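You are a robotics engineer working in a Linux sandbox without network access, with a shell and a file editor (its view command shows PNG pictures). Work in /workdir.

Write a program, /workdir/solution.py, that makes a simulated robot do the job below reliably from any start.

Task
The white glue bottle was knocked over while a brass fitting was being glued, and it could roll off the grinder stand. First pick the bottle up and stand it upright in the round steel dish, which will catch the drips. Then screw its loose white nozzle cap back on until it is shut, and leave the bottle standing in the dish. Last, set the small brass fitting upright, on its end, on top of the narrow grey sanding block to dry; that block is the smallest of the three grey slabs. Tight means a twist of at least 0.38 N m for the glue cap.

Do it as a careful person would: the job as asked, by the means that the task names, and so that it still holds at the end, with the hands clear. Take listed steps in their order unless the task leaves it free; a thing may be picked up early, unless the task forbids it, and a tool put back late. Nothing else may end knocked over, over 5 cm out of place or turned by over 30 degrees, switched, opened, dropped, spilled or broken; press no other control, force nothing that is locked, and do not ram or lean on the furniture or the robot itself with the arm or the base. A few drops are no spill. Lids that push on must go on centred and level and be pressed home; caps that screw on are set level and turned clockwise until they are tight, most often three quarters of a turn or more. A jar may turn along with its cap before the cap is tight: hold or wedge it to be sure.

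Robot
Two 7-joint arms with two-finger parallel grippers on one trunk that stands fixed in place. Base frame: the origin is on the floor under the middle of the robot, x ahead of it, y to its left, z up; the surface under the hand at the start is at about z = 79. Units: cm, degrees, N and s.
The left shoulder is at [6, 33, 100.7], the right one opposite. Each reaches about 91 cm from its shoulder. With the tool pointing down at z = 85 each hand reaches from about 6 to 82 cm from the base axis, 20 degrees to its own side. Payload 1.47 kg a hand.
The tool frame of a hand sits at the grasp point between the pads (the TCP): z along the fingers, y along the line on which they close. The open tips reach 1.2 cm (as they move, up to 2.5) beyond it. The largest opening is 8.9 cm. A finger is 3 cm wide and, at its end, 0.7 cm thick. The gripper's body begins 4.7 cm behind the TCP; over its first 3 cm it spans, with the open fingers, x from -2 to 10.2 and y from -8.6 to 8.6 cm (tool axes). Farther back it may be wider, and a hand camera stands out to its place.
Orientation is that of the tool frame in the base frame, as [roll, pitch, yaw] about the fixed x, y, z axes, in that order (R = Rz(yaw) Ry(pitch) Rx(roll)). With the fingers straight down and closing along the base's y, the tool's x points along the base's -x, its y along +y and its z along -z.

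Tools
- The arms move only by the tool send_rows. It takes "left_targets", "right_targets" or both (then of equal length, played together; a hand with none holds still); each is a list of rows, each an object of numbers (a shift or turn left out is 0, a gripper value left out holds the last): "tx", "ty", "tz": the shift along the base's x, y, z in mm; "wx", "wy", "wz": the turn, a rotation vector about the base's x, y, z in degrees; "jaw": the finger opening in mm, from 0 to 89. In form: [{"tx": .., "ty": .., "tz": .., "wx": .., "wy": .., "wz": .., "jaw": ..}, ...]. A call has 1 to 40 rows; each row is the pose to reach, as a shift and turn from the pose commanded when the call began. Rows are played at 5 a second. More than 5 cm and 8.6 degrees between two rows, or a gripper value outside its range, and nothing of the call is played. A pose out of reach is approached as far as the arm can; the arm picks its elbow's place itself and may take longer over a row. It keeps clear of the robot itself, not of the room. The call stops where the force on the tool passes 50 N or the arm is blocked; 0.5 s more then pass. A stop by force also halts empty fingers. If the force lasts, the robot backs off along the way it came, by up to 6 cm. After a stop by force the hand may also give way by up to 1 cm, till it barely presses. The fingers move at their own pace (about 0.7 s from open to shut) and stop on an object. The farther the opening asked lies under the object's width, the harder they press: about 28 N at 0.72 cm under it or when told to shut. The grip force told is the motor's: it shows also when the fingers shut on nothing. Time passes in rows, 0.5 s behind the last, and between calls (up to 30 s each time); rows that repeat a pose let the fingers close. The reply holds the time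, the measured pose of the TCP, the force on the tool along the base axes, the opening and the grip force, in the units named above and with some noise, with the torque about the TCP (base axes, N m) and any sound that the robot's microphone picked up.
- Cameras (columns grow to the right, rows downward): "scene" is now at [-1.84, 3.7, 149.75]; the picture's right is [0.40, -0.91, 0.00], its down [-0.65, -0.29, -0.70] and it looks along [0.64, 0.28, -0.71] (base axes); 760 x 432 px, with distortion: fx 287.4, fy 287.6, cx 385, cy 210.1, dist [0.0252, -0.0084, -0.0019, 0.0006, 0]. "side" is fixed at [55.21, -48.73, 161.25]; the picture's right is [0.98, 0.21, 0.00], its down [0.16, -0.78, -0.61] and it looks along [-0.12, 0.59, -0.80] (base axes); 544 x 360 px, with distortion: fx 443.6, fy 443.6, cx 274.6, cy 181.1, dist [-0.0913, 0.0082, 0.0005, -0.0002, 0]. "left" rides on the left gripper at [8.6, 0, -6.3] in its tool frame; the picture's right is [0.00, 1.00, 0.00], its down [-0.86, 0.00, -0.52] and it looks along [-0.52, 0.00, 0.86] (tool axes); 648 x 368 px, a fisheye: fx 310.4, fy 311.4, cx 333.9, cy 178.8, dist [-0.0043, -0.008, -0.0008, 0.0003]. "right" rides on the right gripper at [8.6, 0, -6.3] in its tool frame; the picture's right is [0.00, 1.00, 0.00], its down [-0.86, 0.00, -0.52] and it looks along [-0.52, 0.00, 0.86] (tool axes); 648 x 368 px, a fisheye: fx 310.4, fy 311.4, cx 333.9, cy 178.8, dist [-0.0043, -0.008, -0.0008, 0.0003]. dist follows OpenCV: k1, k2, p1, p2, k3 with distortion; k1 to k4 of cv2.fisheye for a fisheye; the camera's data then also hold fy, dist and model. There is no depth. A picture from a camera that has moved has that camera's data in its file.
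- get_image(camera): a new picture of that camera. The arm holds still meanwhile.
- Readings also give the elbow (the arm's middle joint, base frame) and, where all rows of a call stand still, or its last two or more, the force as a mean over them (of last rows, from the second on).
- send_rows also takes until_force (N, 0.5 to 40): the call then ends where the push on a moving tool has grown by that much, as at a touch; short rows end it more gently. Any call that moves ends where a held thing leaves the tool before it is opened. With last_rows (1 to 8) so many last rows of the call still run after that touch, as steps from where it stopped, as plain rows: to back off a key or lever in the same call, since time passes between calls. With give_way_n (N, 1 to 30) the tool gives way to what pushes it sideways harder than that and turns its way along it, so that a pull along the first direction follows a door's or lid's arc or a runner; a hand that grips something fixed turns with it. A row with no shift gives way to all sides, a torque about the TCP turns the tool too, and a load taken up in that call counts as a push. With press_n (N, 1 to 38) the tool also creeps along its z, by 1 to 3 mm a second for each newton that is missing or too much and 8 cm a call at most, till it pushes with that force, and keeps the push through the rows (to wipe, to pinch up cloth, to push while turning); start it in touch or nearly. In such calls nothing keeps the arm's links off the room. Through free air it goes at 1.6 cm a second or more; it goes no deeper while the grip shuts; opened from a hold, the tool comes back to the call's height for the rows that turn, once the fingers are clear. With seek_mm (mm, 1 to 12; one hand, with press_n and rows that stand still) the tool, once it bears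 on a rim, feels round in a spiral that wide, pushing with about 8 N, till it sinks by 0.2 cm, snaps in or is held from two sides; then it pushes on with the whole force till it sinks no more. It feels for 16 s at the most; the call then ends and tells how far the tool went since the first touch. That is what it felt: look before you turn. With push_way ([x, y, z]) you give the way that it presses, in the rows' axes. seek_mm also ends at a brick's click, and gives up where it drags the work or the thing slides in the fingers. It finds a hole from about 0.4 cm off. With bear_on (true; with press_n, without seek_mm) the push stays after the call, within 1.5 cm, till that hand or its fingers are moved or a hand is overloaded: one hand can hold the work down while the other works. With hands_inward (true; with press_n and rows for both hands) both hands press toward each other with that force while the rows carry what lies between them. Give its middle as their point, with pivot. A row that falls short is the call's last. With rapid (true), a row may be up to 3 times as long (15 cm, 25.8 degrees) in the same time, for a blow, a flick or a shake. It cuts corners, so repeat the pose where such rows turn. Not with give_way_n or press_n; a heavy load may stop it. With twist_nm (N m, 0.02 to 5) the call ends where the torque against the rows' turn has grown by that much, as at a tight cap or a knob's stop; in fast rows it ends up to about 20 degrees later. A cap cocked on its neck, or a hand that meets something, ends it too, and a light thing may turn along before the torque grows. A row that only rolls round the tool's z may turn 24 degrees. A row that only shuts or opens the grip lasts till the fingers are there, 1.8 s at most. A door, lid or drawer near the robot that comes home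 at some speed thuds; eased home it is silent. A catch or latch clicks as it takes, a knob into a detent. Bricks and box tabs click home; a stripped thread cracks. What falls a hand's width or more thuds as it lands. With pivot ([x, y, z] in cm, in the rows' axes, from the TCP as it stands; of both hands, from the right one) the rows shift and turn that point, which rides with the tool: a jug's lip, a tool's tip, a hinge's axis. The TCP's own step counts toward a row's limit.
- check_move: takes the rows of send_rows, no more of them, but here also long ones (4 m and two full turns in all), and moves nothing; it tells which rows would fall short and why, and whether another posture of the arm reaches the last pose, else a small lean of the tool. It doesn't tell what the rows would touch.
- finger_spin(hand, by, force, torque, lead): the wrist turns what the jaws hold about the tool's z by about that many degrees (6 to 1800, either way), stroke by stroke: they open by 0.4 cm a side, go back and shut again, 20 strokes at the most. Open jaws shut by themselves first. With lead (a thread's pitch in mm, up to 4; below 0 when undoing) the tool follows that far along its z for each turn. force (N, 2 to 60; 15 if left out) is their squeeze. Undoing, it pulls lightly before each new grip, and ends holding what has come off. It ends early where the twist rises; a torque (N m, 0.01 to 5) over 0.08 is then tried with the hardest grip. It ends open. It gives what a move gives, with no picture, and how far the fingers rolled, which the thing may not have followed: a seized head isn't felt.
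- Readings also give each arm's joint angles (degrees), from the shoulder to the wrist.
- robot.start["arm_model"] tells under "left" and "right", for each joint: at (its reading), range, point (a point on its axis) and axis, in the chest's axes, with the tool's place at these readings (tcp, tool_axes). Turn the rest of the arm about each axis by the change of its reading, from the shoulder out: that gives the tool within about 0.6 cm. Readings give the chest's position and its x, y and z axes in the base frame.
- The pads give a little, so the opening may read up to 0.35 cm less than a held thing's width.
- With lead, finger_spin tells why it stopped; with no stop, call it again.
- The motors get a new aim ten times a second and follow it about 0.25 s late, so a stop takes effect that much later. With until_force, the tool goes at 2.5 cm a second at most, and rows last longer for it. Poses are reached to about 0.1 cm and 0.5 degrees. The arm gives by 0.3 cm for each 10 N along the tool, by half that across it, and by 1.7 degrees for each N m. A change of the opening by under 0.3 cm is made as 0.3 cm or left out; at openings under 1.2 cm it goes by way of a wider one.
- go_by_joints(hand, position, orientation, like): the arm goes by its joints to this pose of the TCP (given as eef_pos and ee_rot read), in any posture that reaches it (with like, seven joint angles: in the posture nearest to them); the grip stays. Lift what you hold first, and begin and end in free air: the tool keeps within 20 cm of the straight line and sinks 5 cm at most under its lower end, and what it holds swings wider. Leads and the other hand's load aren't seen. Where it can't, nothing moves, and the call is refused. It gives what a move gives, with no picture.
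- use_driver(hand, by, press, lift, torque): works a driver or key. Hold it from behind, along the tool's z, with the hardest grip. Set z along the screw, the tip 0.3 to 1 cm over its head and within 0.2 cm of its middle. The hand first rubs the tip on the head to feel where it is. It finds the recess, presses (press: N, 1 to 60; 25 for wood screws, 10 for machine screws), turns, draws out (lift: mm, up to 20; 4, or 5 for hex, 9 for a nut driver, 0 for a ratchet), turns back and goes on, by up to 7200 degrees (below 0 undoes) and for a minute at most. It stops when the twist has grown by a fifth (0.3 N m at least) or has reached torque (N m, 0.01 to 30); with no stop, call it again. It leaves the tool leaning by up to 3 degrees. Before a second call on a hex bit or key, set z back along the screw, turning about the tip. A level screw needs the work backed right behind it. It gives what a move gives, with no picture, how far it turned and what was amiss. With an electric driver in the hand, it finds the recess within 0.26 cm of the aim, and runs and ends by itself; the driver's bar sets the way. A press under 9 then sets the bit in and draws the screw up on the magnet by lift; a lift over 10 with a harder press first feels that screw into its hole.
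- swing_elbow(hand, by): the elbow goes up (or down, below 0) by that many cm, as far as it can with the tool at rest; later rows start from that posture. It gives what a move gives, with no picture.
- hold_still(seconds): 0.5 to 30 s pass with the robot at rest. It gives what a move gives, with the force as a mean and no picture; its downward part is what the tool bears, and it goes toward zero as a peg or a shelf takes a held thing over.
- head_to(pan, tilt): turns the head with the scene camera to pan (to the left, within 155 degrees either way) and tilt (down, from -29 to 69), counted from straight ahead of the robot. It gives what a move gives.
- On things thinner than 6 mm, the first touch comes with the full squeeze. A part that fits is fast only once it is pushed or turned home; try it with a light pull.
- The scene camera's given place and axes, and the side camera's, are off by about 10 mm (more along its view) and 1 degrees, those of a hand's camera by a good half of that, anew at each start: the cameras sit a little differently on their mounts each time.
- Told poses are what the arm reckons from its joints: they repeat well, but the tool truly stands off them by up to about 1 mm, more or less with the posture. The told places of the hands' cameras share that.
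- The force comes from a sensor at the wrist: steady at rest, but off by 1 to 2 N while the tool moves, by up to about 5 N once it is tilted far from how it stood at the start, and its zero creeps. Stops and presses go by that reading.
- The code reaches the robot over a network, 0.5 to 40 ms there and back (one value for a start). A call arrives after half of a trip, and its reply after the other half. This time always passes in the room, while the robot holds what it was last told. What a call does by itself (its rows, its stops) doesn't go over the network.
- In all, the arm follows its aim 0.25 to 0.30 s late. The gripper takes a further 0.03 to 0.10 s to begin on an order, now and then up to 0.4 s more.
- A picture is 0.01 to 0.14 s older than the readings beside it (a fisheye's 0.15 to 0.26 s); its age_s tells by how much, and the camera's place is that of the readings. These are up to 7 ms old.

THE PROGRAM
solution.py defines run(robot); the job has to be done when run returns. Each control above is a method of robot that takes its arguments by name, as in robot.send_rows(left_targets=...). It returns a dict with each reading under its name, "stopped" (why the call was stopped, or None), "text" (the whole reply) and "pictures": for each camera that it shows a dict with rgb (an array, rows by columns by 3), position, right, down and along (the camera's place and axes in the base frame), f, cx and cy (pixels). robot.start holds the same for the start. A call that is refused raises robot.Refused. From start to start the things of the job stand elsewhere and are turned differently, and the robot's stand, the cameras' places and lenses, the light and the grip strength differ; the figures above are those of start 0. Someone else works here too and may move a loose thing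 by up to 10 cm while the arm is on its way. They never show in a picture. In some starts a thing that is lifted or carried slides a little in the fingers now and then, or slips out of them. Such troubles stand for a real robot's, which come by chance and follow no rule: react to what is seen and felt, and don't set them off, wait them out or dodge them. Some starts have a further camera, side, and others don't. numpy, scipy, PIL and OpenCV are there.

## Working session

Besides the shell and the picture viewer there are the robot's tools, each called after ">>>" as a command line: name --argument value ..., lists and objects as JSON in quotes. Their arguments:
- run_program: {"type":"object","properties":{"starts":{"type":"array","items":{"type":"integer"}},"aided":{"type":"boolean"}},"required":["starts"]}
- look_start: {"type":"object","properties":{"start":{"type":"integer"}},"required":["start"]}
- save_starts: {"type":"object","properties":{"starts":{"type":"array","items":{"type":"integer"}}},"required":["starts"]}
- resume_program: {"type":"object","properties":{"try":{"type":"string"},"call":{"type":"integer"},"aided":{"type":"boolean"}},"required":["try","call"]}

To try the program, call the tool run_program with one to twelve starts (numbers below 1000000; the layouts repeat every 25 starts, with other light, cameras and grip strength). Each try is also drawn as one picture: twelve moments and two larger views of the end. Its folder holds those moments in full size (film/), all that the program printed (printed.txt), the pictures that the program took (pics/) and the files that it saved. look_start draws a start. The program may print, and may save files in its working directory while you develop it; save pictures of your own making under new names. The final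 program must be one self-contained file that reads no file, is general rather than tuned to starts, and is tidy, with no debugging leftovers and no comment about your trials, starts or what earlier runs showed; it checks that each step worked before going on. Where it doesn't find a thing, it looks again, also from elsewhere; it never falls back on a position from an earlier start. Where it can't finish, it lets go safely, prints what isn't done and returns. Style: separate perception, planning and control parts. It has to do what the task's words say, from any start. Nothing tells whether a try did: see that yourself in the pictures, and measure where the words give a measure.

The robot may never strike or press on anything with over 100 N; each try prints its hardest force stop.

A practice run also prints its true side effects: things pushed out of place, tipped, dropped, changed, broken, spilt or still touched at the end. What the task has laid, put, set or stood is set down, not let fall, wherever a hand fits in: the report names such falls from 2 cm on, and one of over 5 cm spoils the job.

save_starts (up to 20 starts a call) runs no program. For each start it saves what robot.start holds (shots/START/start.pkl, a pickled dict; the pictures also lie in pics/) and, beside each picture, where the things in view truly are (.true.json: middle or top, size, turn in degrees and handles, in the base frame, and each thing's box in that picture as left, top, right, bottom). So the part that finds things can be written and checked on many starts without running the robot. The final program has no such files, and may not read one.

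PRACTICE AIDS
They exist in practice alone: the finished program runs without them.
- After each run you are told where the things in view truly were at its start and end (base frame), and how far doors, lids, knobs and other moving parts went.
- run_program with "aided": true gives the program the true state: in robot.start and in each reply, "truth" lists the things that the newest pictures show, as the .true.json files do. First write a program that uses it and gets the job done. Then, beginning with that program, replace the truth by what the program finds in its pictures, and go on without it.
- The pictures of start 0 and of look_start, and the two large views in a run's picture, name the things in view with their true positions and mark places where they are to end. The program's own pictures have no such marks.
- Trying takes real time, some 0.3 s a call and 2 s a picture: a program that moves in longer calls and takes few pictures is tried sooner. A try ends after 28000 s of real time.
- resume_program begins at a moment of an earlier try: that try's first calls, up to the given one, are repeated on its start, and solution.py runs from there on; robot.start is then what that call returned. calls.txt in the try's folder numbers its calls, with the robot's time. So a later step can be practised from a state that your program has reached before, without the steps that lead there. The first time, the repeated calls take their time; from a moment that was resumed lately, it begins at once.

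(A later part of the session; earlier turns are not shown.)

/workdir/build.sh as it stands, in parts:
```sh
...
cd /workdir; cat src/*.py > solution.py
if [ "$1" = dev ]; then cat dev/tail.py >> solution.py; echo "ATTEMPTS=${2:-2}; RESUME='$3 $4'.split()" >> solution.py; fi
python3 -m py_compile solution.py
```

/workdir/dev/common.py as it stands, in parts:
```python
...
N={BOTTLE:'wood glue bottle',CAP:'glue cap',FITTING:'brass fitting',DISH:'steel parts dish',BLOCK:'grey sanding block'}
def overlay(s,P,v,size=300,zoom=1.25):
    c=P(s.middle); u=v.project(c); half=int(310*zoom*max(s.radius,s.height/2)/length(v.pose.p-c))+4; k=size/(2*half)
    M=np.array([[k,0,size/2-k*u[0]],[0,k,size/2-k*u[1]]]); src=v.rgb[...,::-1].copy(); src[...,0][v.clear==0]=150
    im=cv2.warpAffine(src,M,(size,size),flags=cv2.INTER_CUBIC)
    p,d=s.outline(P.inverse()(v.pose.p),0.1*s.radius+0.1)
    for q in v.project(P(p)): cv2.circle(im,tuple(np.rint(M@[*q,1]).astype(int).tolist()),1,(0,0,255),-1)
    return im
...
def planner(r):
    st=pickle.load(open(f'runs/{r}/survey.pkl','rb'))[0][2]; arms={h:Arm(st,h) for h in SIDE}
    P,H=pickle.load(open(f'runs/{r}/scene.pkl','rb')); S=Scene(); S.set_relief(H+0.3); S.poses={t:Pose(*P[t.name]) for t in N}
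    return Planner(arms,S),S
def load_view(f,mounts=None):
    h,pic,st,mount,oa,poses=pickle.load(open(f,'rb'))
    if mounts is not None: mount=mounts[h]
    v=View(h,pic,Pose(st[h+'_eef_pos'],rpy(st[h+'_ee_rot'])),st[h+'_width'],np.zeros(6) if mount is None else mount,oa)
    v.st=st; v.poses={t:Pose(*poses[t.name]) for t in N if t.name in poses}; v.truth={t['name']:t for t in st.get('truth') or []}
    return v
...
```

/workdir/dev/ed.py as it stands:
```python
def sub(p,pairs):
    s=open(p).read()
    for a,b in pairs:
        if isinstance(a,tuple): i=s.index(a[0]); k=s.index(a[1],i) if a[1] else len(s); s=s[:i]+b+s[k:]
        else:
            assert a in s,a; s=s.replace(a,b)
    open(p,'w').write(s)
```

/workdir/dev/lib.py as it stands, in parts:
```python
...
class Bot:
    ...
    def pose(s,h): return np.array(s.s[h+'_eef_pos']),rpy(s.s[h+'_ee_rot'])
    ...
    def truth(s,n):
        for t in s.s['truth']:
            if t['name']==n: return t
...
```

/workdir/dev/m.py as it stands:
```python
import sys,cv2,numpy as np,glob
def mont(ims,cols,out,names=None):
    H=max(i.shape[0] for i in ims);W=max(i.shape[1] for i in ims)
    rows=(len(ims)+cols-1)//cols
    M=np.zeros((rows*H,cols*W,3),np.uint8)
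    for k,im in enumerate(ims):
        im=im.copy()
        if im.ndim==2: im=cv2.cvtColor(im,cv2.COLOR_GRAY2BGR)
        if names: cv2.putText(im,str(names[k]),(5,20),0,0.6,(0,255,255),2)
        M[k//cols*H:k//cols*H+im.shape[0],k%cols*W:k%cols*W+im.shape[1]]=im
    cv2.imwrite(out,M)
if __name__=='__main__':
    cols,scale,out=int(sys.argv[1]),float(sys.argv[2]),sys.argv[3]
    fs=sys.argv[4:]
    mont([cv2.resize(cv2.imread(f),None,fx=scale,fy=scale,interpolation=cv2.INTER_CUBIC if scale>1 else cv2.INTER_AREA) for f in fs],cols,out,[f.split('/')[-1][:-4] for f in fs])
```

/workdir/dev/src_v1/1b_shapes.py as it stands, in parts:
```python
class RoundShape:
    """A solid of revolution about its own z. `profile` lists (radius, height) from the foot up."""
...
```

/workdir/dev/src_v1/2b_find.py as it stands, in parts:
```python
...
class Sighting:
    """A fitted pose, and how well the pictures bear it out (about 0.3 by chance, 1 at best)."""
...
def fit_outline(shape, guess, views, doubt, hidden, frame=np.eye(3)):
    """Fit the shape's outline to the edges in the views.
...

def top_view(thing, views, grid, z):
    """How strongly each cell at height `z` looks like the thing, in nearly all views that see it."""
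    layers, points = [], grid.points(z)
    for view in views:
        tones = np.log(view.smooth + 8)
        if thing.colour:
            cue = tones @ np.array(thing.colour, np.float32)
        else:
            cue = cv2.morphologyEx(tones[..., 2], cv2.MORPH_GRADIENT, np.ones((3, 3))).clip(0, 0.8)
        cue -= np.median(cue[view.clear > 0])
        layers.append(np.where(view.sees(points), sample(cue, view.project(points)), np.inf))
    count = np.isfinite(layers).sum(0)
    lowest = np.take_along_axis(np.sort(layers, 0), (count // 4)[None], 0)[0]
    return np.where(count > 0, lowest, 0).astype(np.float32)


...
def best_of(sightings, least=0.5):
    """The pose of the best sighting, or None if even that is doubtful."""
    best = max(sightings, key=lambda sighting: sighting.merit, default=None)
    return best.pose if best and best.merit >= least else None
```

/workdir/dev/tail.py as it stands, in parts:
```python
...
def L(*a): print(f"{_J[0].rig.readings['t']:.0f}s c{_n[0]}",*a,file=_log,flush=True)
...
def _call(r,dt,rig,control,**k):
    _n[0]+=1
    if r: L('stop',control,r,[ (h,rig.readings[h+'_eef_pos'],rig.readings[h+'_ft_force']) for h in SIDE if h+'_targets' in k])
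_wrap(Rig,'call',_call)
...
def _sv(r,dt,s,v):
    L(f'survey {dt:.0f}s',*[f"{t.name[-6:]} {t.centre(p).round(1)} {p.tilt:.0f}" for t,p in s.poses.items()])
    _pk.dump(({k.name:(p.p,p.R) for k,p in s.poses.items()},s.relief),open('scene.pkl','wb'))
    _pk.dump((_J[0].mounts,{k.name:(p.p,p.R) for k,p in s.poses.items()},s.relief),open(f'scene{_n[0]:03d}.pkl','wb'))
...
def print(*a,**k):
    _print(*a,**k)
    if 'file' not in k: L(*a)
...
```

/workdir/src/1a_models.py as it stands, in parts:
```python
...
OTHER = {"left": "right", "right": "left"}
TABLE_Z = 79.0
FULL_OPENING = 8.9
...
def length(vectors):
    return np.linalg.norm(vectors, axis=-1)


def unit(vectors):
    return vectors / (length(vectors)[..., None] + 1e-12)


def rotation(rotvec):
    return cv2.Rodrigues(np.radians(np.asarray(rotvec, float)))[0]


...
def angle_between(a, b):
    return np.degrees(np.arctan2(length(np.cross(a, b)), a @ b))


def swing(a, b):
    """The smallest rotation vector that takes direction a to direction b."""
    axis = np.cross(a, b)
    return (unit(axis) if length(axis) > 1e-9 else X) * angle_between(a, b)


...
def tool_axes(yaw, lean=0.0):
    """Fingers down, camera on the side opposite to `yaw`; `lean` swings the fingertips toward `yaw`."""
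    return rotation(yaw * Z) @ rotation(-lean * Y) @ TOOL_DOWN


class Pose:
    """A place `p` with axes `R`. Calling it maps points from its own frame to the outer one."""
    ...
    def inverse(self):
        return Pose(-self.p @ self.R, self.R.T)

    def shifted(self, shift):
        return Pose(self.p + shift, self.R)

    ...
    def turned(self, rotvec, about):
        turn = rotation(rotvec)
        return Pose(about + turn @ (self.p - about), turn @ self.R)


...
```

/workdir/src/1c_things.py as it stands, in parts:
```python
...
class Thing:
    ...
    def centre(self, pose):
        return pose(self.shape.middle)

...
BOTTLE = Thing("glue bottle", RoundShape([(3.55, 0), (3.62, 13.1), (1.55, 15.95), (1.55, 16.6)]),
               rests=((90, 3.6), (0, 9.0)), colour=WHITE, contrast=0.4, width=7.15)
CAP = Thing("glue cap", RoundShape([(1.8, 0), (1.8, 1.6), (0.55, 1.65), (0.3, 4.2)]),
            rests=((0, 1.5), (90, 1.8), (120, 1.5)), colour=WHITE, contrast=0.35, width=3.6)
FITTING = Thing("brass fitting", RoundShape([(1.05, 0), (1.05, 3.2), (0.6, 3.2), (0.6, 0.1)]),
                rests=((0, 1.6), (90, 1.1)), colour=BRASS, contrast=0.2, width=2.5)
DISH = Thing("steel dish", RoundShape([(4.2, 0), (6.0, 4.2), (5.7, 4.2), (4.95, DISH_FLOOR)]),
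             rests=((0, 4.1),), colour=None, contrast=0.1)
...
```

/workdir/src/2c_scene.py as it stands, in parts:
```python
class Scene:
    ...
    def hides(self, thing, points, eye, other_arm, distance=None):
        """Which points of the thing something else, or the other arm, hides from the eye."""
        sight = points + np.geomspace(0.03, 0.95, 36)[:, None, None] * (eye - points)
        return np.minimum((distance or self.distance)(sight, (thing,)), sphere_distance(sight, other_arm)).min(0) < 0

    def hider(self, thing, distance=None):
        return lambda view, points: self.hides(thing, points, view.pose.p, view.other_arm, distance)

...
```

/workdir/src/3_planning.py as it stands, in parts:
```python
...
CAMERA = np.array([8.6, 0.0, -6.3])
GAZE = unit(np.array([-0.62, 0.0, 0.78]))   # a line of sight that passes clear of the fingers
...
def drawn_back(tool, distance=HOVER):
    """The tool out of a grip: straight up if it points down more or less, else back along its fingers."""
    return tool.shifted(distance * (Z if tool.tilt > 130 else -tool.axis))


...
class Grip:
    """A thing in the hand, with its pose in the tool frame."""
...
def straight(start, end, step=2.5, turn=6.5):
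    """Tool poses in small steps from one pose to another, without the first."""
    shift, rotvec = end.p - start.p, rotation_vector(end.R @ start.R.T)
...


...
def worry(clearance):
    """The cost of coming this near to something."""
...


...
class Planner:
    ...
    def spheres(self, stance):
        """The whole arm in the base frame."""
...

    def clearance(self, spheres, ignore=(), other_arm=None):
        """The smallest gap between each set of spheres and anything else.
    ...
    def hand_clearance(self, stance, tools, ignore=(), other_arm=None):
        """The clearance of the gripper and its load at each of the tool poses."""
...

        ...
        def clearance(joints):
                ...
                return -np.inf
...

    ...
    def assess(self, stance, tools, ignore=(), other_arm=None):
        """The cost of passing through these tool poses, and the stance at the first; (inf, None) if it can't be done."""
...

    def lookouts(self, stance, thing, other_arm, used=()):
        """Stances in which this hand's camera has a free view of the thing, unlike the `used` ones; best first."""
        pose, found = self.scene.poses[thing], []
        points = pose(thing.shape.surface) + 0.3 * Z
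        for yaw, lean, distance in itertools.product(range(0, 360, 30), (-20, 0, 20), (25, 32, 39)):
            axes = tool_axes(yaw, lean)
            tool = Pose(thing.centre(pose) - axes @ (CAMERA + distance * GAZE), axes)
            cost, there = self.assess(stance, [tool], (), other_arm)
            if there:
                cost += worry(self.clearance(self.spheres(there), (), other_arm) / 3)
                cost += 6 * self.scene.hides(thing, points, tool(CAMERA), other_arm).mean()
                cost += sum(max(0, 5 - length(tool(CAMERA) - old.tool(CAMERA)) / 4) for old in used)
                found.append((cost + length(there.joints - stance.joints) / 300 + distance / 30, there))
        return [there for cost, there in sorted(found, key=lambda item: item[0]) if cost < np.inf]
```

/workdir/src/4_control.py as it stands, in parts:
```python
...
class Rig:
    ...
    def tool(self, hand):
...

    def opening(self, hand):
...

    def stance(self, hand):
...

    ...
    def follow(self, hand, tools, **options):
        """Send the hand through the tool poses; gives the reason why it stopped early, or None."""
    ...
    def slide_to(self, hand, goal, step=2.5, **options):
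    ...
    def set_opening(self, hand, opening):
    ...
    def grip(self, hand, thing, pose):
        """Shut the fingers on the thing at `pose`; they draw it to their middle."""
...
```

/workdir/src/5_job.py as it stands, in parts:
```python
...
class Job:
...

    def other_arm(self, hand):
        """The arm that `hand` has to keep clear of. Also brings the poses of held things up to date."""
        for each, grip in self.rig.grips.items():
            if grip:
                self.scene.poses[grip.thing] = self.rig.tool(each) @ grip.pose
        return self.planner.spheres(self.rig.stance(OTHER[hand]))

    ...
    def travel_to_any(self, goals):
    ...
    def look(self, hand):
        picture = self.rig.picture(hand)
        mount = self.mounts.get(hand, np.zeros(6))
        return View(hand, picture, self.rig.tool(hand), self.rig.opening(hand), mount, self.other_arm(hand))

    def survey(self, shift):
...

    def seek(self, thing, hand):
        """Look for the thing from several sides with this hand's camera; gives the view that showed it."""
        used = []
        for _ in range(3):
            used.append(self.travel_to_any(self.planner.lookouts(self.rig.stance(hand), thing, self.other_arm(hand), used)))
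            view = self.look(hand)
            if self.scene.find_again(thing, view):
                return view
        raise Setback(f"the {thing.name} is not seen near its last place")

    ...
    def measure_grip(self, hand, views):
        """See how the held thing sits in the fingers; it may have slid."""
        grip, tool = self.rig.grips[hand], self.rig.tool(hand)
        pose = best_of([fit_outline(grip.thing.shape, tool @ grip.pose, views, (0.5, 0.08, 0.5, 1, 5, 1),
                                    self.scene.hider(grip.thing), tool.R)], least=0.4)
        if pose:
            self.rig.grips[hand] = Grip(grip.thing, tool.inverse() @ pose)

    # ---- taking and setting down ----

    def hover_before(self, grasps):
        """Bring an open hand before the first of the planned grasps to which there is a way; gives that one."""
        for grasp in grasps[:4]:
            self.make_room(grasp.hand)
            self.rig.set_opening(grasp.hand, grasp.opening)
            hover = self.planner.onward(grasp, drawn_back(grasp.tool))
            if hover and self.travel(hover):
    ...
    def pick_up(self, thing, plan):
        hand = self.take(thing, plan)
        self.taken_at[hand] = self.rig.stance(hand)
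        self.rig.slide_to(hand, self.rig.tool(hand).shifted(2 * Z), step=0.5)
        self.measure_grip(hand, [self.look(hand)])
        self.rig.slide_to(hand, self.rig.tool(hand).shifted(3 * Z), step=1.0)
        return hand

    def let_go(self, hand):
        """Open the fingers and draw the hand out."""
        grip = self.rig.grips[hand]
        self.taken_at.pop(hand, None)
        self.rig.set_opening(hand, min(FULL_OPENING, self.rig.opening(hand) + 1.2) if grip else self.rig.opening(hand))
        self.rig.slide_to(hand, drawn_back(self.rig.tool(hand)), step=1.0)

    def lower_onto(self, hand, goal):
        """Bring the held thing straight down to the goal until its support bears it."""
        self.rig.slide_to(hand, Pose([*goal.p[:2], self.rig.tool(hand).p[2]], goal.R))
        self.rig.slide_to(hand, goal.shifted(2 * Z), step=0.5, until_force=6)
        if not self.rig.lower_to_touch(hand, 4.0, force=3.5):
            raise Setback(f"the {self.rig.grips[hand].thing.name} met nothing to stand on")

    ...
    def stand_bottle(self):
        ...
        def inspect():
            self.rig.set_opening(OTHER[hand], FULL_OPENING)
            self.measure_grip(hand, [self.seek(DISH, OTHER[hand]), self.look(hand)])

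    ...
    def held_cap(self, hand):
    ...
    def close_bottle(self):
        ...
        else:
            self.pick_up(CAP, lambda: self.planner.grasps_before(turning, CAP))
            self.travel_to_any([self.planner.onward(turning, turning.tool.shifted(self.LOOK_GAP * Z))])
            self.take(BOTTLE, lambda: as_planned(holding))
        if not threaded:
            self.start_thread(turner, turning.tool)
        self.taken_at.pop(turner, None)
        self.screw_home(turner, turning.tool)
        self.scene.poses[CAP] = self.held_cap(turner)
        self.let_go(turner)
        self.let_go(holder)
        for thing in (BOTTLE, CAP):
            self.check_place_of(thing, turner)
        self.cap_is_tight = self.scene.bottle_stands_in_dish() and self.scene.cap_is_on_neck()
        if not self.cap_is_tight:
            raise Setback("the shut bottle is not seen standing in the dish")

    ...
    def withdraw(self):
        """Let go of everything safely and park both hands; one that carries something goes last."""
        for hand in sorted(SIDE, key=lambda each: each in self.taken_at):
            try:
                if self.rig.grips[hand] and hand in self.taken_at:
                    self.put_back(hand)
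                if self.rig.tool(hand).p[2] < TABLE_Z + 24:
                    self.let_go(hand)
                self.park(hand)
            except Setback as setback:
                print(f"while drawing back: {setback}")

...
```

```bash
cd /workdir; cat $(ls -td runs/*/|head -1)log.txt | cut -c1-220
```

```text
81s c78 survey 39s  block [72.8  1.6 83.8] 0 bottle [39.4 10.1 82.6] 90 l dish [ 52.9 -10.6  81.1] 0 ue cap [40.  -9.9 81.1] 0 itting [50.   5.9 80.6] 0
81s c78 STEP stand_bottle
119s c83 travel right [40.  10.1 92.3] yaw-0 lean-21 11s True [  34   30   16   84    8   82 -134] off 2
120s c85 find glue bottle right True [0.77] err [0.16 0.2  0.09] tilt 90.0/90 true [39.3, 10.1, 82.6]
127s c89 still glue bottle True [0.88] err [0.16 0.2  0.09] tilt 90.0/90 true [39.3, 10.1, 82.6]
131s c93 grip glue bottle [0.86] [8.28 0.18 3.7 ] [-0.94 -0.   -0.34] 7.14 28.1 err [0.11 0.2  0.08] tilt 90.8/90 true [39.3, 10.2, 84.6]
137s c97 travel right [ 51.8 -10.2  94.5] yaw-48 lean70 7s True [ 34  21  20 114 -73  88 -44] off 3
146s c102 travel left [ 60.8   3.  105.3] yaw-120 lean-0 9s True [27 34  4 56 -2 90 90] off 1
147s c104 find steel dish left True [0.57] err [0.07 0.17 0.  ] tilt 0.0/0 true [52.9, -10.7, 81.1]
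148s c106 grip glue bottle [0.76] [7.84 0.1  3.45] [-0.94 -0.   -0.34] 7.14 28.0 err [0.01 0.22 0.67] tilt 0.3/1 true [52.3, -10.8, 93.5]
154s c109 stop send_rows stopped in row 13 (right hand): the force on the tool changed by as much as was asked; the commanded pose now lies on the row's line, as far along as the tool got [('right', [51.93, -10.16, 89.68
159s c113 find glue bottle left True [0.82] err [ 0.   -0.09  0.01] tilt 0.0/0 true [52.5, -10.9, 88.7]
159s c113 done: stand the glue bottle in the dish
159s c113 STEP close_bottle
175s c121 travel right [40.  -9.9 90.8] yaw-60 lean-0 3s True [ 22  -7  12 135   2  52 -87] off 5
176s c123 find glue cap right True [0.85] err [0.08 0.08 0.  ] tilt 0.0/0 true [40.0, -10.0, 81.1]
182s c127 still glue cap True [0.8] err [0.08 0.08 0.  ] tilt 0.0/0 true [40.0, -10.0, 81.1]
186s c131 grip glue cap [0.63] [0.02 0.09 2.65] [-0.01  0.   -1.  ] 3.55 27.3 err [ 0.04  0.13 -0.01] tilt 0.6/0 true [40.1, -10.0, 83.2]
190s c134 travel right [ 52.5 -11.  104.8] yaw-75 lean-0 3s True [ 17   7   9  95  -1  78 -79] off 7
201s c139 travel left [48.  -3.2 93.4] yaw-60 lean69 12s True [ 43   3  -8 137 136  36  29] off 1
202s c141 find glue bottle left True [0.73] err [-0.07  0.17  0.  ] tilt 0.0/0 true [52.5, -10.9, 88.7]
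208s c145 still glue bottle True [0.74] err [-0.07  0.17  0.  ] tilt 0.0/0 true [52.5, -10.9, 88.7]
211s c149 grip glue cap [0.64] [0.02 0.13 2.66] [-0.01 -0.   -1.  ] 3.55 27.2 err [0.11 0.11 0.07] tilt 0.5/0 true [52.5, -11.1, 104.1]
211s c149 aim [0.62] [ 52.6  -10.75  97.06] [52.5, -10.9, 88.7]
217s c152 stop send_rows stopped in row 13 (right hand): the force on the tool changed by as much as was asked; the commanded pose now lies on the row's line, as far along as the tool got [('right', [52.5, -10.81, 100.04
224s c156 holds True -0.08 [-0.44, -2.19, -6.73]
229s c159 regrip [ 52.58 -10.84 100.01] [-1.5, -0.5, 0.3] 3.59
237s c163 regrip [ 52.55 -10.72 100.  ] [-1.8, 1.5, 0.2] 3.59
247s c167 regrip [ 52.49 -10.78  99.95] [-0.9, 0.4, 0.2] 3.59
248s c168 stop send_rows stopped in row 6 (right hand): the torque grew by the amount asked; the commanded pose is now the measured one [('right', [52.49, -10.78, 99.92], [-0.3, 0.6, -0.1])]
252s c171 regrip [ 52.49 -10.79  99.94] [-0.7, 0.0, 0.4] 3.55
257s c178 cap tightened to 0.58 N m
265s c184 find glue bottle right True [0.9] err [0.02 0.18 0.01] tilt 0.0/0 true [52.5, -10.9, 88.7]
266s c186 find glue cap right True [0.79] err [ 0.05  0.09 -0.  ] tilt 0.3/0 true [52.5, -10.9, 99.2]
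266s c186 done: screw the cap on
266s c186 STEP stand_fitting
292s c195 travel left [49.5  5.4 91.3] yaw45 lean25 7s True [ 29  11  13 115 -33  57 -74] off 1
293s c197 find brass fitting left True [1.13] err [ 0.01 -0.04 -0.01] tilt 0.0/0 true [50.0, 6.0, 80.6]
299s c201 still brass fitting True [1.03] err [ 0.01 -0.04 -0.01] tilt 0.0/0 true [50.0, 6.0, 80.6]
303s c205 grip brass fitting [0.78] [ 0.86 -0.08  3.02] [-0.52  0.   -0.86] 2.46 27.9 err [ 0.01 -0.19  0.03] tilt 5.8/2 true [50.0, 6.0, 82.7]
304s c206 stop send_rows stopped in row 4 (left hand): the held thing left the tool; the commanded pose is now the measured one [('left', [49.4, 5.33, 86.95], [0.1, -0.4, -0.1])]
304s c206 setback: the brass fitting is not in the left hand
382s c282 survey 61s  block [72.8  1.5 83.8] 0 bottle [ 52.5 -10.8  88.7] 0 l dish [ 52.9 -10.7  81.1] 0 ue cap [ 52.4 -10.8  99.3] 0 itting [49.8  5.8 80.6] 0
382s c282 STEP stand_fitting
420s c287 travel left [49.3  5.3 91.3] yaw45 lean25 6s True [ 26  12  17 115 -34  58 -73] off 3
421s c289 find brass fitting left True [1.06] err [ 0.08 -0.03 -0.  ] tilt 0.0/0 true [49.8, 5.9, 80.6]
427s c293 still brass fitting True [1.01] err [ 0.08 -0.03 -0.  ] tilt 0.0/0 true [49.8, 5.9, 80.6]
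431s c297 grip brass fitting [0.84] [ 0.84 -0.06  3.1 ] [-0.52 -0.   -0.85] 2.46 27.7 err [ 0.05 -0.03  0.1 ] tilt 6.4/0 true [49.8, 5.8, 82.6]
438s c302 travel left [74.4  2.8 92.9] yaw33 lean31 12s True [  30   51    2   55  -33   63 -104] off 1
439s c304 grip brass fitting [0.58] [ 0.11 -0.13  4.11] [-0.56 -0.   -0.83] 2.46 27.9 err [1.61 0.82 0.05] tilt 2.5/12 true [74.7, 3.0, 90.9]
439s c304 find sanding block left True [0.94] err [ 0.29  0.24 -0.4 ] tilt 0.0/0 true [73.2, 1.6, 84.0]
445s c307 stop send_rows stopped in row 15 (left hand): the force on the tool changed by as much as was asked; the commanded pose now lies on the row's line, as far along as the tool got [('left', [74.13, 2.4, 89.77], [0
450s c311 find brass fitting left True [0.92] err [ 0.39  0.25 -0.38] tilt 0.0/0 true [74.9, 2.8, 87.6]
450s c311 done: stand the brass fitting on the block
452s c312 while drawing back: the left hand did not get through its move: it fell short
452s c312 end, real 710
```

```bash
cd /workdir; cat > /tmp/t7.py <<'EOF'
exec(open('/workdir/dev/common.py').read())
def tp(v,th):
    t=v.truth[N[th]]; return Pose(np.array(t['centre'])-th.shape.middle)
ims=[]
for c,th,z in ((104,BOTTLE,1.1),(201,FITTING,2),(205,FITTING,2),(297,FITTING,2),(304,FITTING,2),(311,FITTING,2),(131,CAP,1.6),(149,CAP,1.6)):
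    v=load_view(f'runs/014_start0/v{c:03d}.pkl'); ims.append(overlay(th.shape,tp(v,th),v,380,z)); 
    if th is FITTING: print(c,v.truth[N[th]],v.tool.inverse()(v.truth[N[th]]['centre']))
cv2.imwrite('/tmp/a.png',np.vstack([np.hstack(ims[:4]),np.hstack(ims[4:])]))
EOF
python3 /tmp/t7.py
```

```text
201 {'name': 'brass fitting', 'centre': [50.0, 6.0, 80.6], 'size': [2.8, 2.4, 3.2], 'yaw': -90.0, 'tilt': 0, 'foot_top_z': [79.0, 82.2]} [-0.07  0.02  1.89]
205 {'name': 'brass fitting', 'centre': [50.0, 6.0, 82.7], 'size': [2.8, 2.4, 3.2], 'yaw': -103.0, 'tilt': 2, 'foot_top_z': [81.0, 84.3]} [-0.07  0.06  1.73]
297 {'name': 'brass fitting', 'centre': [49.8, 5.8, 82.6], 'size': [2.8, 2.4, 3.2], 'yaw': -103.0, 'tilt': 0, 'foot_top_z': [81.0, 84.2]} [ 0.07 -0.    1.82]
304 {'name': 'brass fitting', 'centre': [74.7, 3.0, 90.9], 'size': [2.8, 2.4, 3.2], 'yaw': -116.0, 'tilt': 12, 'foot_top_z': [89.0, 92.9]} [0.78 0.04 1.89]
311 {'name': 'brass fitting', 'centre': [74.9, 2.8, 87.6], 'size': [2.8, 2.4, 3.2], 'yaw': -116.0, 'tilt': 0, 'foot_top_z': [86.0, 89.2]} [ 5.43 -0.03  9.76]
```

View /tmp/a.png

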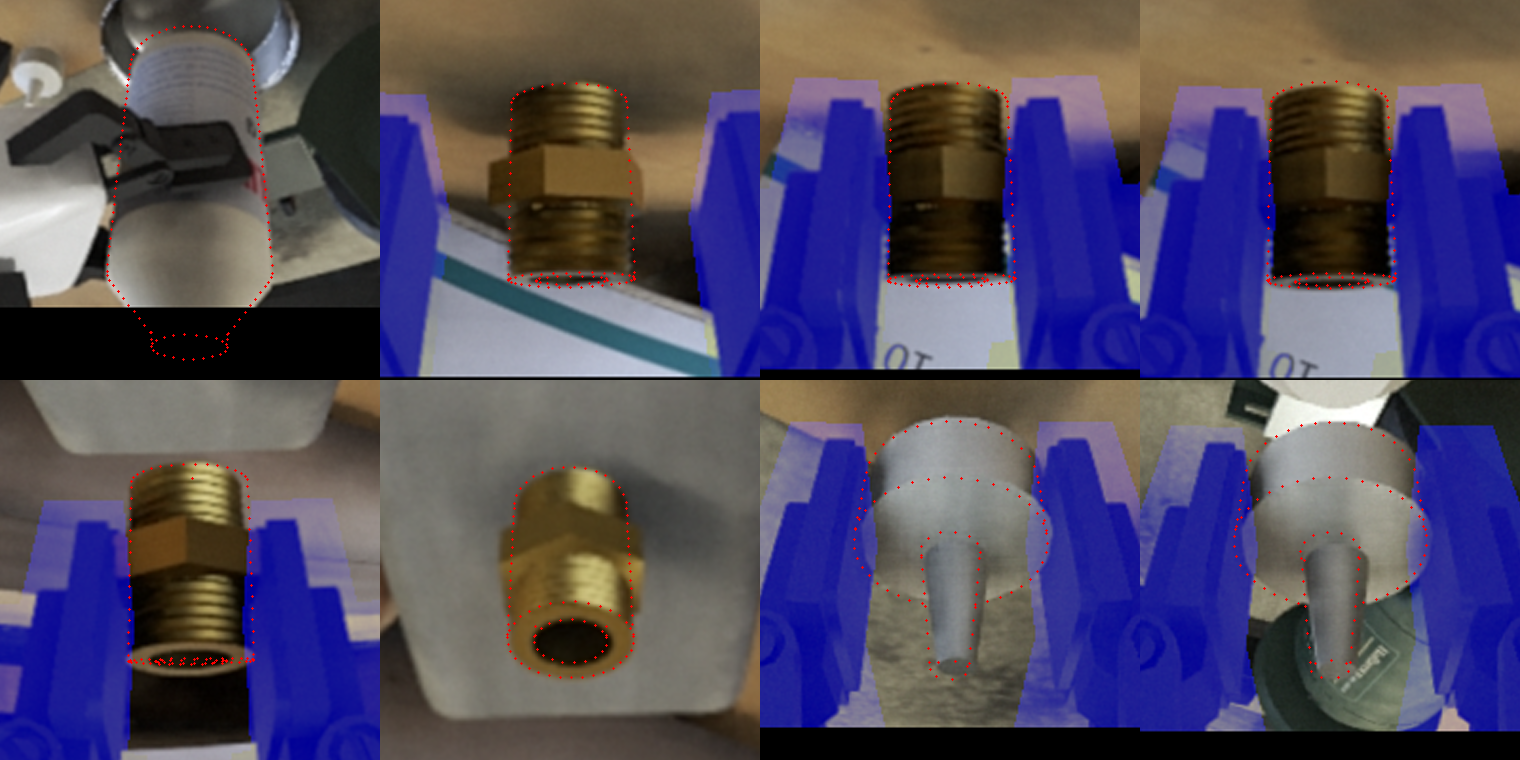

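```bash
cd /workdir; python3 - <<'EOF'
exec(open('dev/ed.py').read())
sub('src/2b_find.py',[("def top_view(",'''def fit_held(thing, tool, pose, views, hidden):
    """Sightings of a thing that was at `pose` in the fingers and may since have slid or turned between them."""
    turn = min(14, 60 / thing.shape.height)
    for slide in itertools.product((0, -1, 1), repeat=3):
        guess = pose.turned(slide[1] * turn * Y, 1.5 * Z).shifted([0.7 * slide[0], 0, 0.7 * slide[2]])
        sighting = fit_outline(thing.shape, tool @ guess, views, (0.3, 0.08, 0.3, 1, turn / 3, 1), hidden, tool.R)
        fitted = tool.inverse() @ sighting.pose
        change = length(thing.centre(fitted) - thing.centre(pose)) + angle_between(fitted.axis, pose.axis) / turn
        yield Sighting(fitted, sighting.merit - 0.04 * change)


def top_view(''')])
sub('src/5_job.py',[(("        pose = best_of([fit_outline(grip.thing.shape","    # ---- taking"),
'''        pose = best_of(fit_held(grip.thing, tool, grip.pose, views, self.scene.hider(grip.thing)), least=0.4)
        if pose:
            self.rig.grips[hand] = Grip(grip.thing, pose)

''')])
EOF
cat > /tmp/t8.py <<'EOF'
exec(open('/workdir/dev/common.py').read())
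def test(run,c,th,prior,shape=None):
    v=load_view(f'runs/{run}/v{c:03d}.pkl'); T=v.truth[N[th]]
    t2=th if shape is None else replace(th,shape=shape)
    pr=Pose(prior[0],rotation(swing(Z,unit(np.array(prior[1],float))))); t=time.time()
    S=sorted(fit_held(t2,v.tool,pr,[v],lambda v,p:np.zeros(len(p),bool)),key=lambda s:-s.merit)
    print(c,th.name[-4:],T['tilt'],' | '.join(f"{s.merit:.2f} {th.centre(v.tool@s.pose)-T['centre']} {(v.tool@s.pose).tilt:.0f}" for s in (S[0],S[2],S[6])),f'{time.time()-t:.1f}s')
    return overlay(t2.shape,v.tool@S[0].pose,v,300,1.8)
ims=[]
for sh in (None,RoundShape([(1.05,0),(1.05,1.2),(1.27,1.2),(1.27,2.0),(1.05,2.0),(1.05,3.2),(0.65,3.2),(0.65,0.1)])):
    for c in (205,297,304): ims.append(test('014_start0',c,FITTING,([0.68,0,3.3],[-.42,0,-.91]),sh))
for c in (131,149): ims.append(test('014_start0',c,CAP,([0.0,0,2.75],[0,0,-1])))
test('014_start0',93,BOTTLE,([8.3,0,3.7],[-.94,0,-.34]))
cv2.imwrite('/tmp/a.png',np.vstack([np.hstack(ims[:4]),np.hstack(ims[4:])]))
EOF
python3 /tmp/t8.py
```

```text
205 ting 2 0.83 [ 0.35  0.21 -0.19] 7 | 0.81 [ 0.36  0.22 -0.19] 6 | 0.75 [-0.01 -0.22  0.04] 6 0.5s
297 ting 0 0.85 [0.12 0.08 0.02] 1 | 0.84 [0.13 0.1  0.01] 1 | 0.83 [ 0.03 -0.07  0.11] 6 0.5s
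304 ting 12 0.87 [ 0.05 -0.04  0.03] 13 | 0.84 [ 0.09 -0.02  0.03] 13 | 0.73 [0.18 0.05 0.03] 13 0.4s
205 ting 2 0.73 [ 0.21  0.05 -0.08] 2 | 0.70 [ 0.21  0.05 -0.07] 1 | 0.68 [ 0.15  0.05 -0.06] 1 0.6s
297 ting 0 0.74 [ 0.16  0.1  -0.  ] 1 | 0.74 [0.1  0.07 0.02] 1 | 0.72 [0.16 0.12 0.  ] 1 0.6s
304 ting 12 0.73 [ 0.08 -0.01  0.03] 12 | 0.72 [0.12 0.02 0.02] 12 | 0.66 [-0.14 -0.19  1.46] 5 0.6s
131  cap 0 0.63 [ 0.06  0.13 -0.03] 1 | 0.62 [0.04 0.15 0.01] 0 | 0.61 [ 0.05  0.14 -0.01] 1 0.5s
149  cap 0 0.67 [0.08 0.11 0.08] 1 | 0.65 [0.06 0.1  0.08] 0 | 0.62 [0.09 0.1  0.07] 1 1.1s
93 ttle 90 0.91 [1.42 0.2  0.07] 91 | 0.87 [0.61 0.22 0.15] 90 | 0.85 [-0.23  0.22  0.13] 90 0.5s
```

View /tmp/a.png

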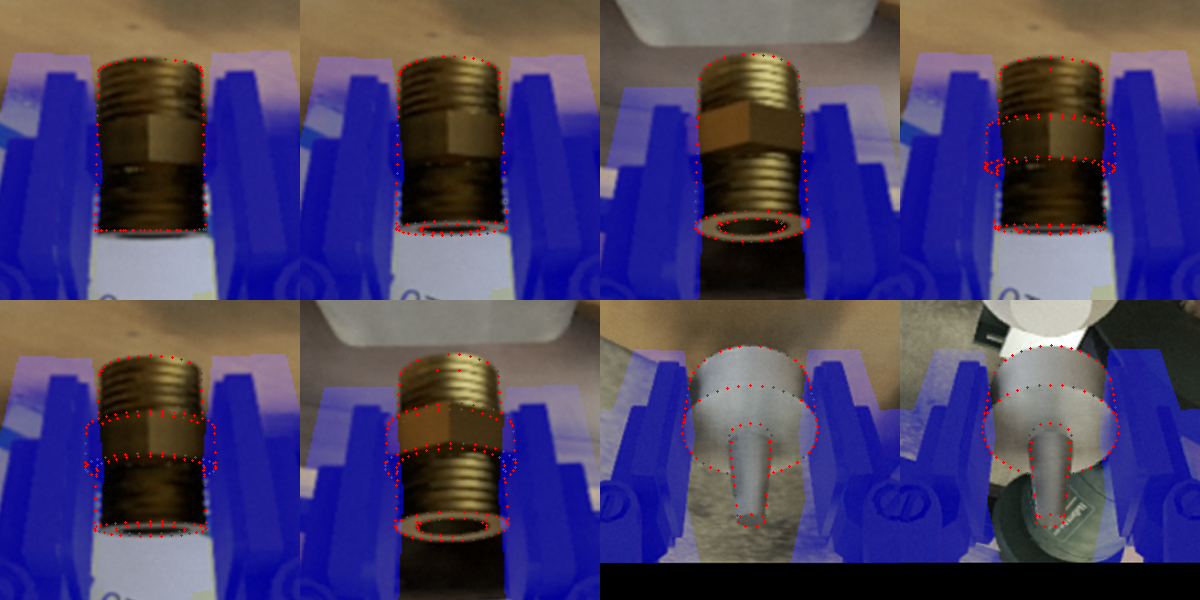

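```bash
cd /workdir; python3 - <<'EOF'
exec(open('dev/ed.py').read())
sub('src/1c_things.py',[('''RoundShape([(1.05, 0), (1.05, 3.2), (0.6, 3.2), (0.6, 0.1)]),
                rests=((0, 1.6), (90, 1.1))''','''RoundShape([(1.05, 0), (1.05, 1.2), (1.27, 1.2), (1.27, 2.0), (1.05, 2.0),
                                             (1.05, 3.2), (0.65, 3.2), (0.65, 0.1)]),
                rests=((0, 1.6), (90, 1.25))'''),
("rests=((0, 1.5), (90, 1.8), (120, 1.5))","rests=((0, 1.5), (90, 1.8))")])
sub('src/3_planning.py',[(("    def lookouts(self",None),'''    def lookouts(self, stance, things, other_arm, used=()):
        """Stances in which this hand's camera has a free view of the things, unlike the `used` ones; best first."""
        poses, found = self.scene.poses, []
        aim = np.mean([thing.centre(poses[thing]) for thing in things], 0)
        for yaw, lean, distance in itertools.product(range(0, 360, 30), (-20, 0, 20), (25, 32, 39)):
            axes = tool_axes(yaw, lean)
            tool = Pose(aim - axes @ (CAMERA + distance * GAZE), axes)
            cost, there = self.assess(stance, [tool], (), other_arm)
            if there:
                cost += worry(self.clearance(self.spheres(there), (), other_arm) / 3)
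                for thing in things:
                    cost += 6 * self.scene.hides(thing, poses[thing](thing.shape.surface), tool(CAMERA), other_arm).mean()
                cost += sum(max(0, 5 - length(tool(CAMERA) - old.tool(CAMERA)) / 4) for old in used)
                found.append((cost + length(there.joints - stance.joints) / 300 + distance / 30, there))
        return [there for cost, there in sorted(found, key=lambda item: item[0]) if cost < np.inf]


''')])
sub('src/5_job.py',[
(("    def seek(self","            view = self.look(hand)"),'''    def seek(self, thing, hand, along_with=()):
        """Look for the thing from several sides with this hand's camera; gives the view that showed it."""
        used = []
        for _ in range(3):
            lookouts = self.planner.lookouts(self.rig.stance(hand), (thing, *along_with), self.other_arm(hand), used)
            used.append(self.travel_to_any(lookouts))
'''),
("self.seek(DISH, OTHER[hand])","self.seek(DISH, OTHER[hand], (BOTTLE,))"),
('''        self.rig.slide_to(hand, self.rig.tool(hand).shifted(2 * Z), step=0.5)
        self.measure_grip(hand, [self.look(hand)])
        self.rig.slide_to(hand, self.rig.tool(hand).shifted(3 * Z), step=1.0)
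''','''        self.rig.slide_to(hand, self.rig.tool(hand).shifted(5 * Z), step=0.6)
'''),
(("        grip = self.rig.grips[hand]\n        self.taken_at.pop","    def lower_onto"),'''        self.taken_at.pop(hand, None)
        self.other_arm(hand)
        self.rig.set_opening(hand, min(FULL_OPENING, self.rig.opening(hand) + 1.2))
        self.rig.follow(hand, straight(self.rig.tool(hand), drawn_back(self.rig.tool(hand)), step=1.0))

'''),
('''                if self.rig.tool(hand).p[2] < TABLE_Z + 24:
''','''                stance = self.rig.stance(hand)
                if stance.grip or self.planner.hand_clearance(stance, [stance.tool])[0] < 1.5:
'''),
('''        """The arm that `hand` has to keep clear of. Also brings the poses of held things up to date."""
        for each, grip in self.rig.grips.items():
            if grip:
                self.scene.poses[grip.thing] = self.rig.tool(each) @ grip.pose
        return''','''        """The arm that `hand` has to keep clear of."""
        self.note_held_things()
        return'''),
("    def other_arm(self, hand):",'''    def note_held_things(self):
        for hand, grip in self.rig.grips.items():
            if grip:
                self.scene.poses[grip.thing] = self.rig.tool(hand) @ grip.pose

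    def other_arm(self, hand):'''),
("        self.other_arm(hand)\n        self.rig.set_opening","        self.note_held_things()\n        self.rig.set_opening"),
("        self.scene.poses[CAP] = self.held_cap(turner)\n",""),
])
sub('dev/tail.py',[("    if r: L('stop',control,r,","    if r: L('stop',r[:13],r[r.find(':')+2:][:28],"),
("L(f'survey {dt:.0f}s',*[f\"{t.name[-6:]} {t.centre(p).round(1)} {p.tilt:.0f}\" for t,p in s.poses.items()])",
 "L(f'survey {dt:.0f}s',*[f\"{t.name[-4:]} {t.centre(p).round(1)} {p.tilt:.0f}\" for t,p in s.poses.items()])")])
EOF
./build.sh dev 3; sed -i "s/for c in (72,158,222,286)/for c in (72,222)/; s/^cv2.imwrite.*//" /tmp/t.py; python3 /tmp/t.py
```

```text
    [0.77, 0.37, 0.33, 0.32]    [0.75, 0.55, 0.39, 0.38]    [0.65, 0.26]    [0.74, 0.48, 0.46, 0.39]    [0.8, 0.29, 0.29] 18s
lock [-0.43 -0.05 -0.18] ttle [ 0.08 -0.06  0.04] dish [0.01 0.1  0.  ]  cap [-0.    0.06  0.01] ting [ 0.03 -0.07  0.  ]
    [0.74, 0.54, 0.43, 0.38]    [0.76, 0.5, 0.43, 0.36]    [0.66, 0.61]    [0.82, 0.42, 0.38, 0.37]    [0.82, 0.27, 0.25] 29s
lock [-0.42 -0.03 -0.2 ] ttle [-0.07  0.11  0.06] dish [-0.01  0.09  0.  ]  cap [-0.    0.06 -0.01] ting [ 0.04 -0.04  0.  ]
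    [0.74, 0.31, 0.31, 0.23]    [0.82, 0.6, 0.36, 0.35]    [0.6]    [0.76, 0.51, 0.36, 0.36]    [0.72, 0.28, 0.27] 24s
lock [-0.32 -0.08 -0.2 ] ttle [ 0.14 -0.06  0.05] dish [0.01 0.09 0.05]  cap [0.02 0.02 0.  ] ting [ 0.05 -0.08  0.  ]
    [0.74, 0.38, 0.32, 0.09]    [0.81, 0.57, 0.39, 0.35]    [0.65, 0.21]    [0.75, 0.46, 0.43, 0.43]    [0.71, 0.29, 0.26] 25s
lock [-0.35  0.08 -0.17] ttle [0.13 0.01 0.06] dish [-0.01  0.13 -0.01]  cap [-0.01  0.07  0.  ] ting [ 0.12 -0.05 -0.  ]
    [0.75, 0.43, 0.37, 0.36]    [0.84, 0.59, 0.49, 0.42]    [0.68]    [0.82, 0.45, 0.42, 0.4]    [0.72, 0.36, 0.33, 0.12] 22s
lock [-0.52 -0.13 -0.19] ttle [ 0.2  -0.07  0.05] dish [ 0.04 -0.03 -0.01]  cap [ 0.04 -0.03 -0.  ] ting [ 0.07 -0.05  0.  ]
    [0.75, 0.35, 0.35, 0.28]    [0.8, 0.59, 0.43, 0.39]    [0.63, 0.18]    [0.77, 0.47, 0.42, 0.41]    [0.75, 0.33, 0.33, 0.02] 24s
lock [-0.25 -0.12 -0.35] ttle [ 0.1  -0.07 -0.  ] dish [ 0.09 -0.    0.01]  cap [ 0.08 -0.09 -0.01] ting [ 0.03 -0.08 -0.01]
```

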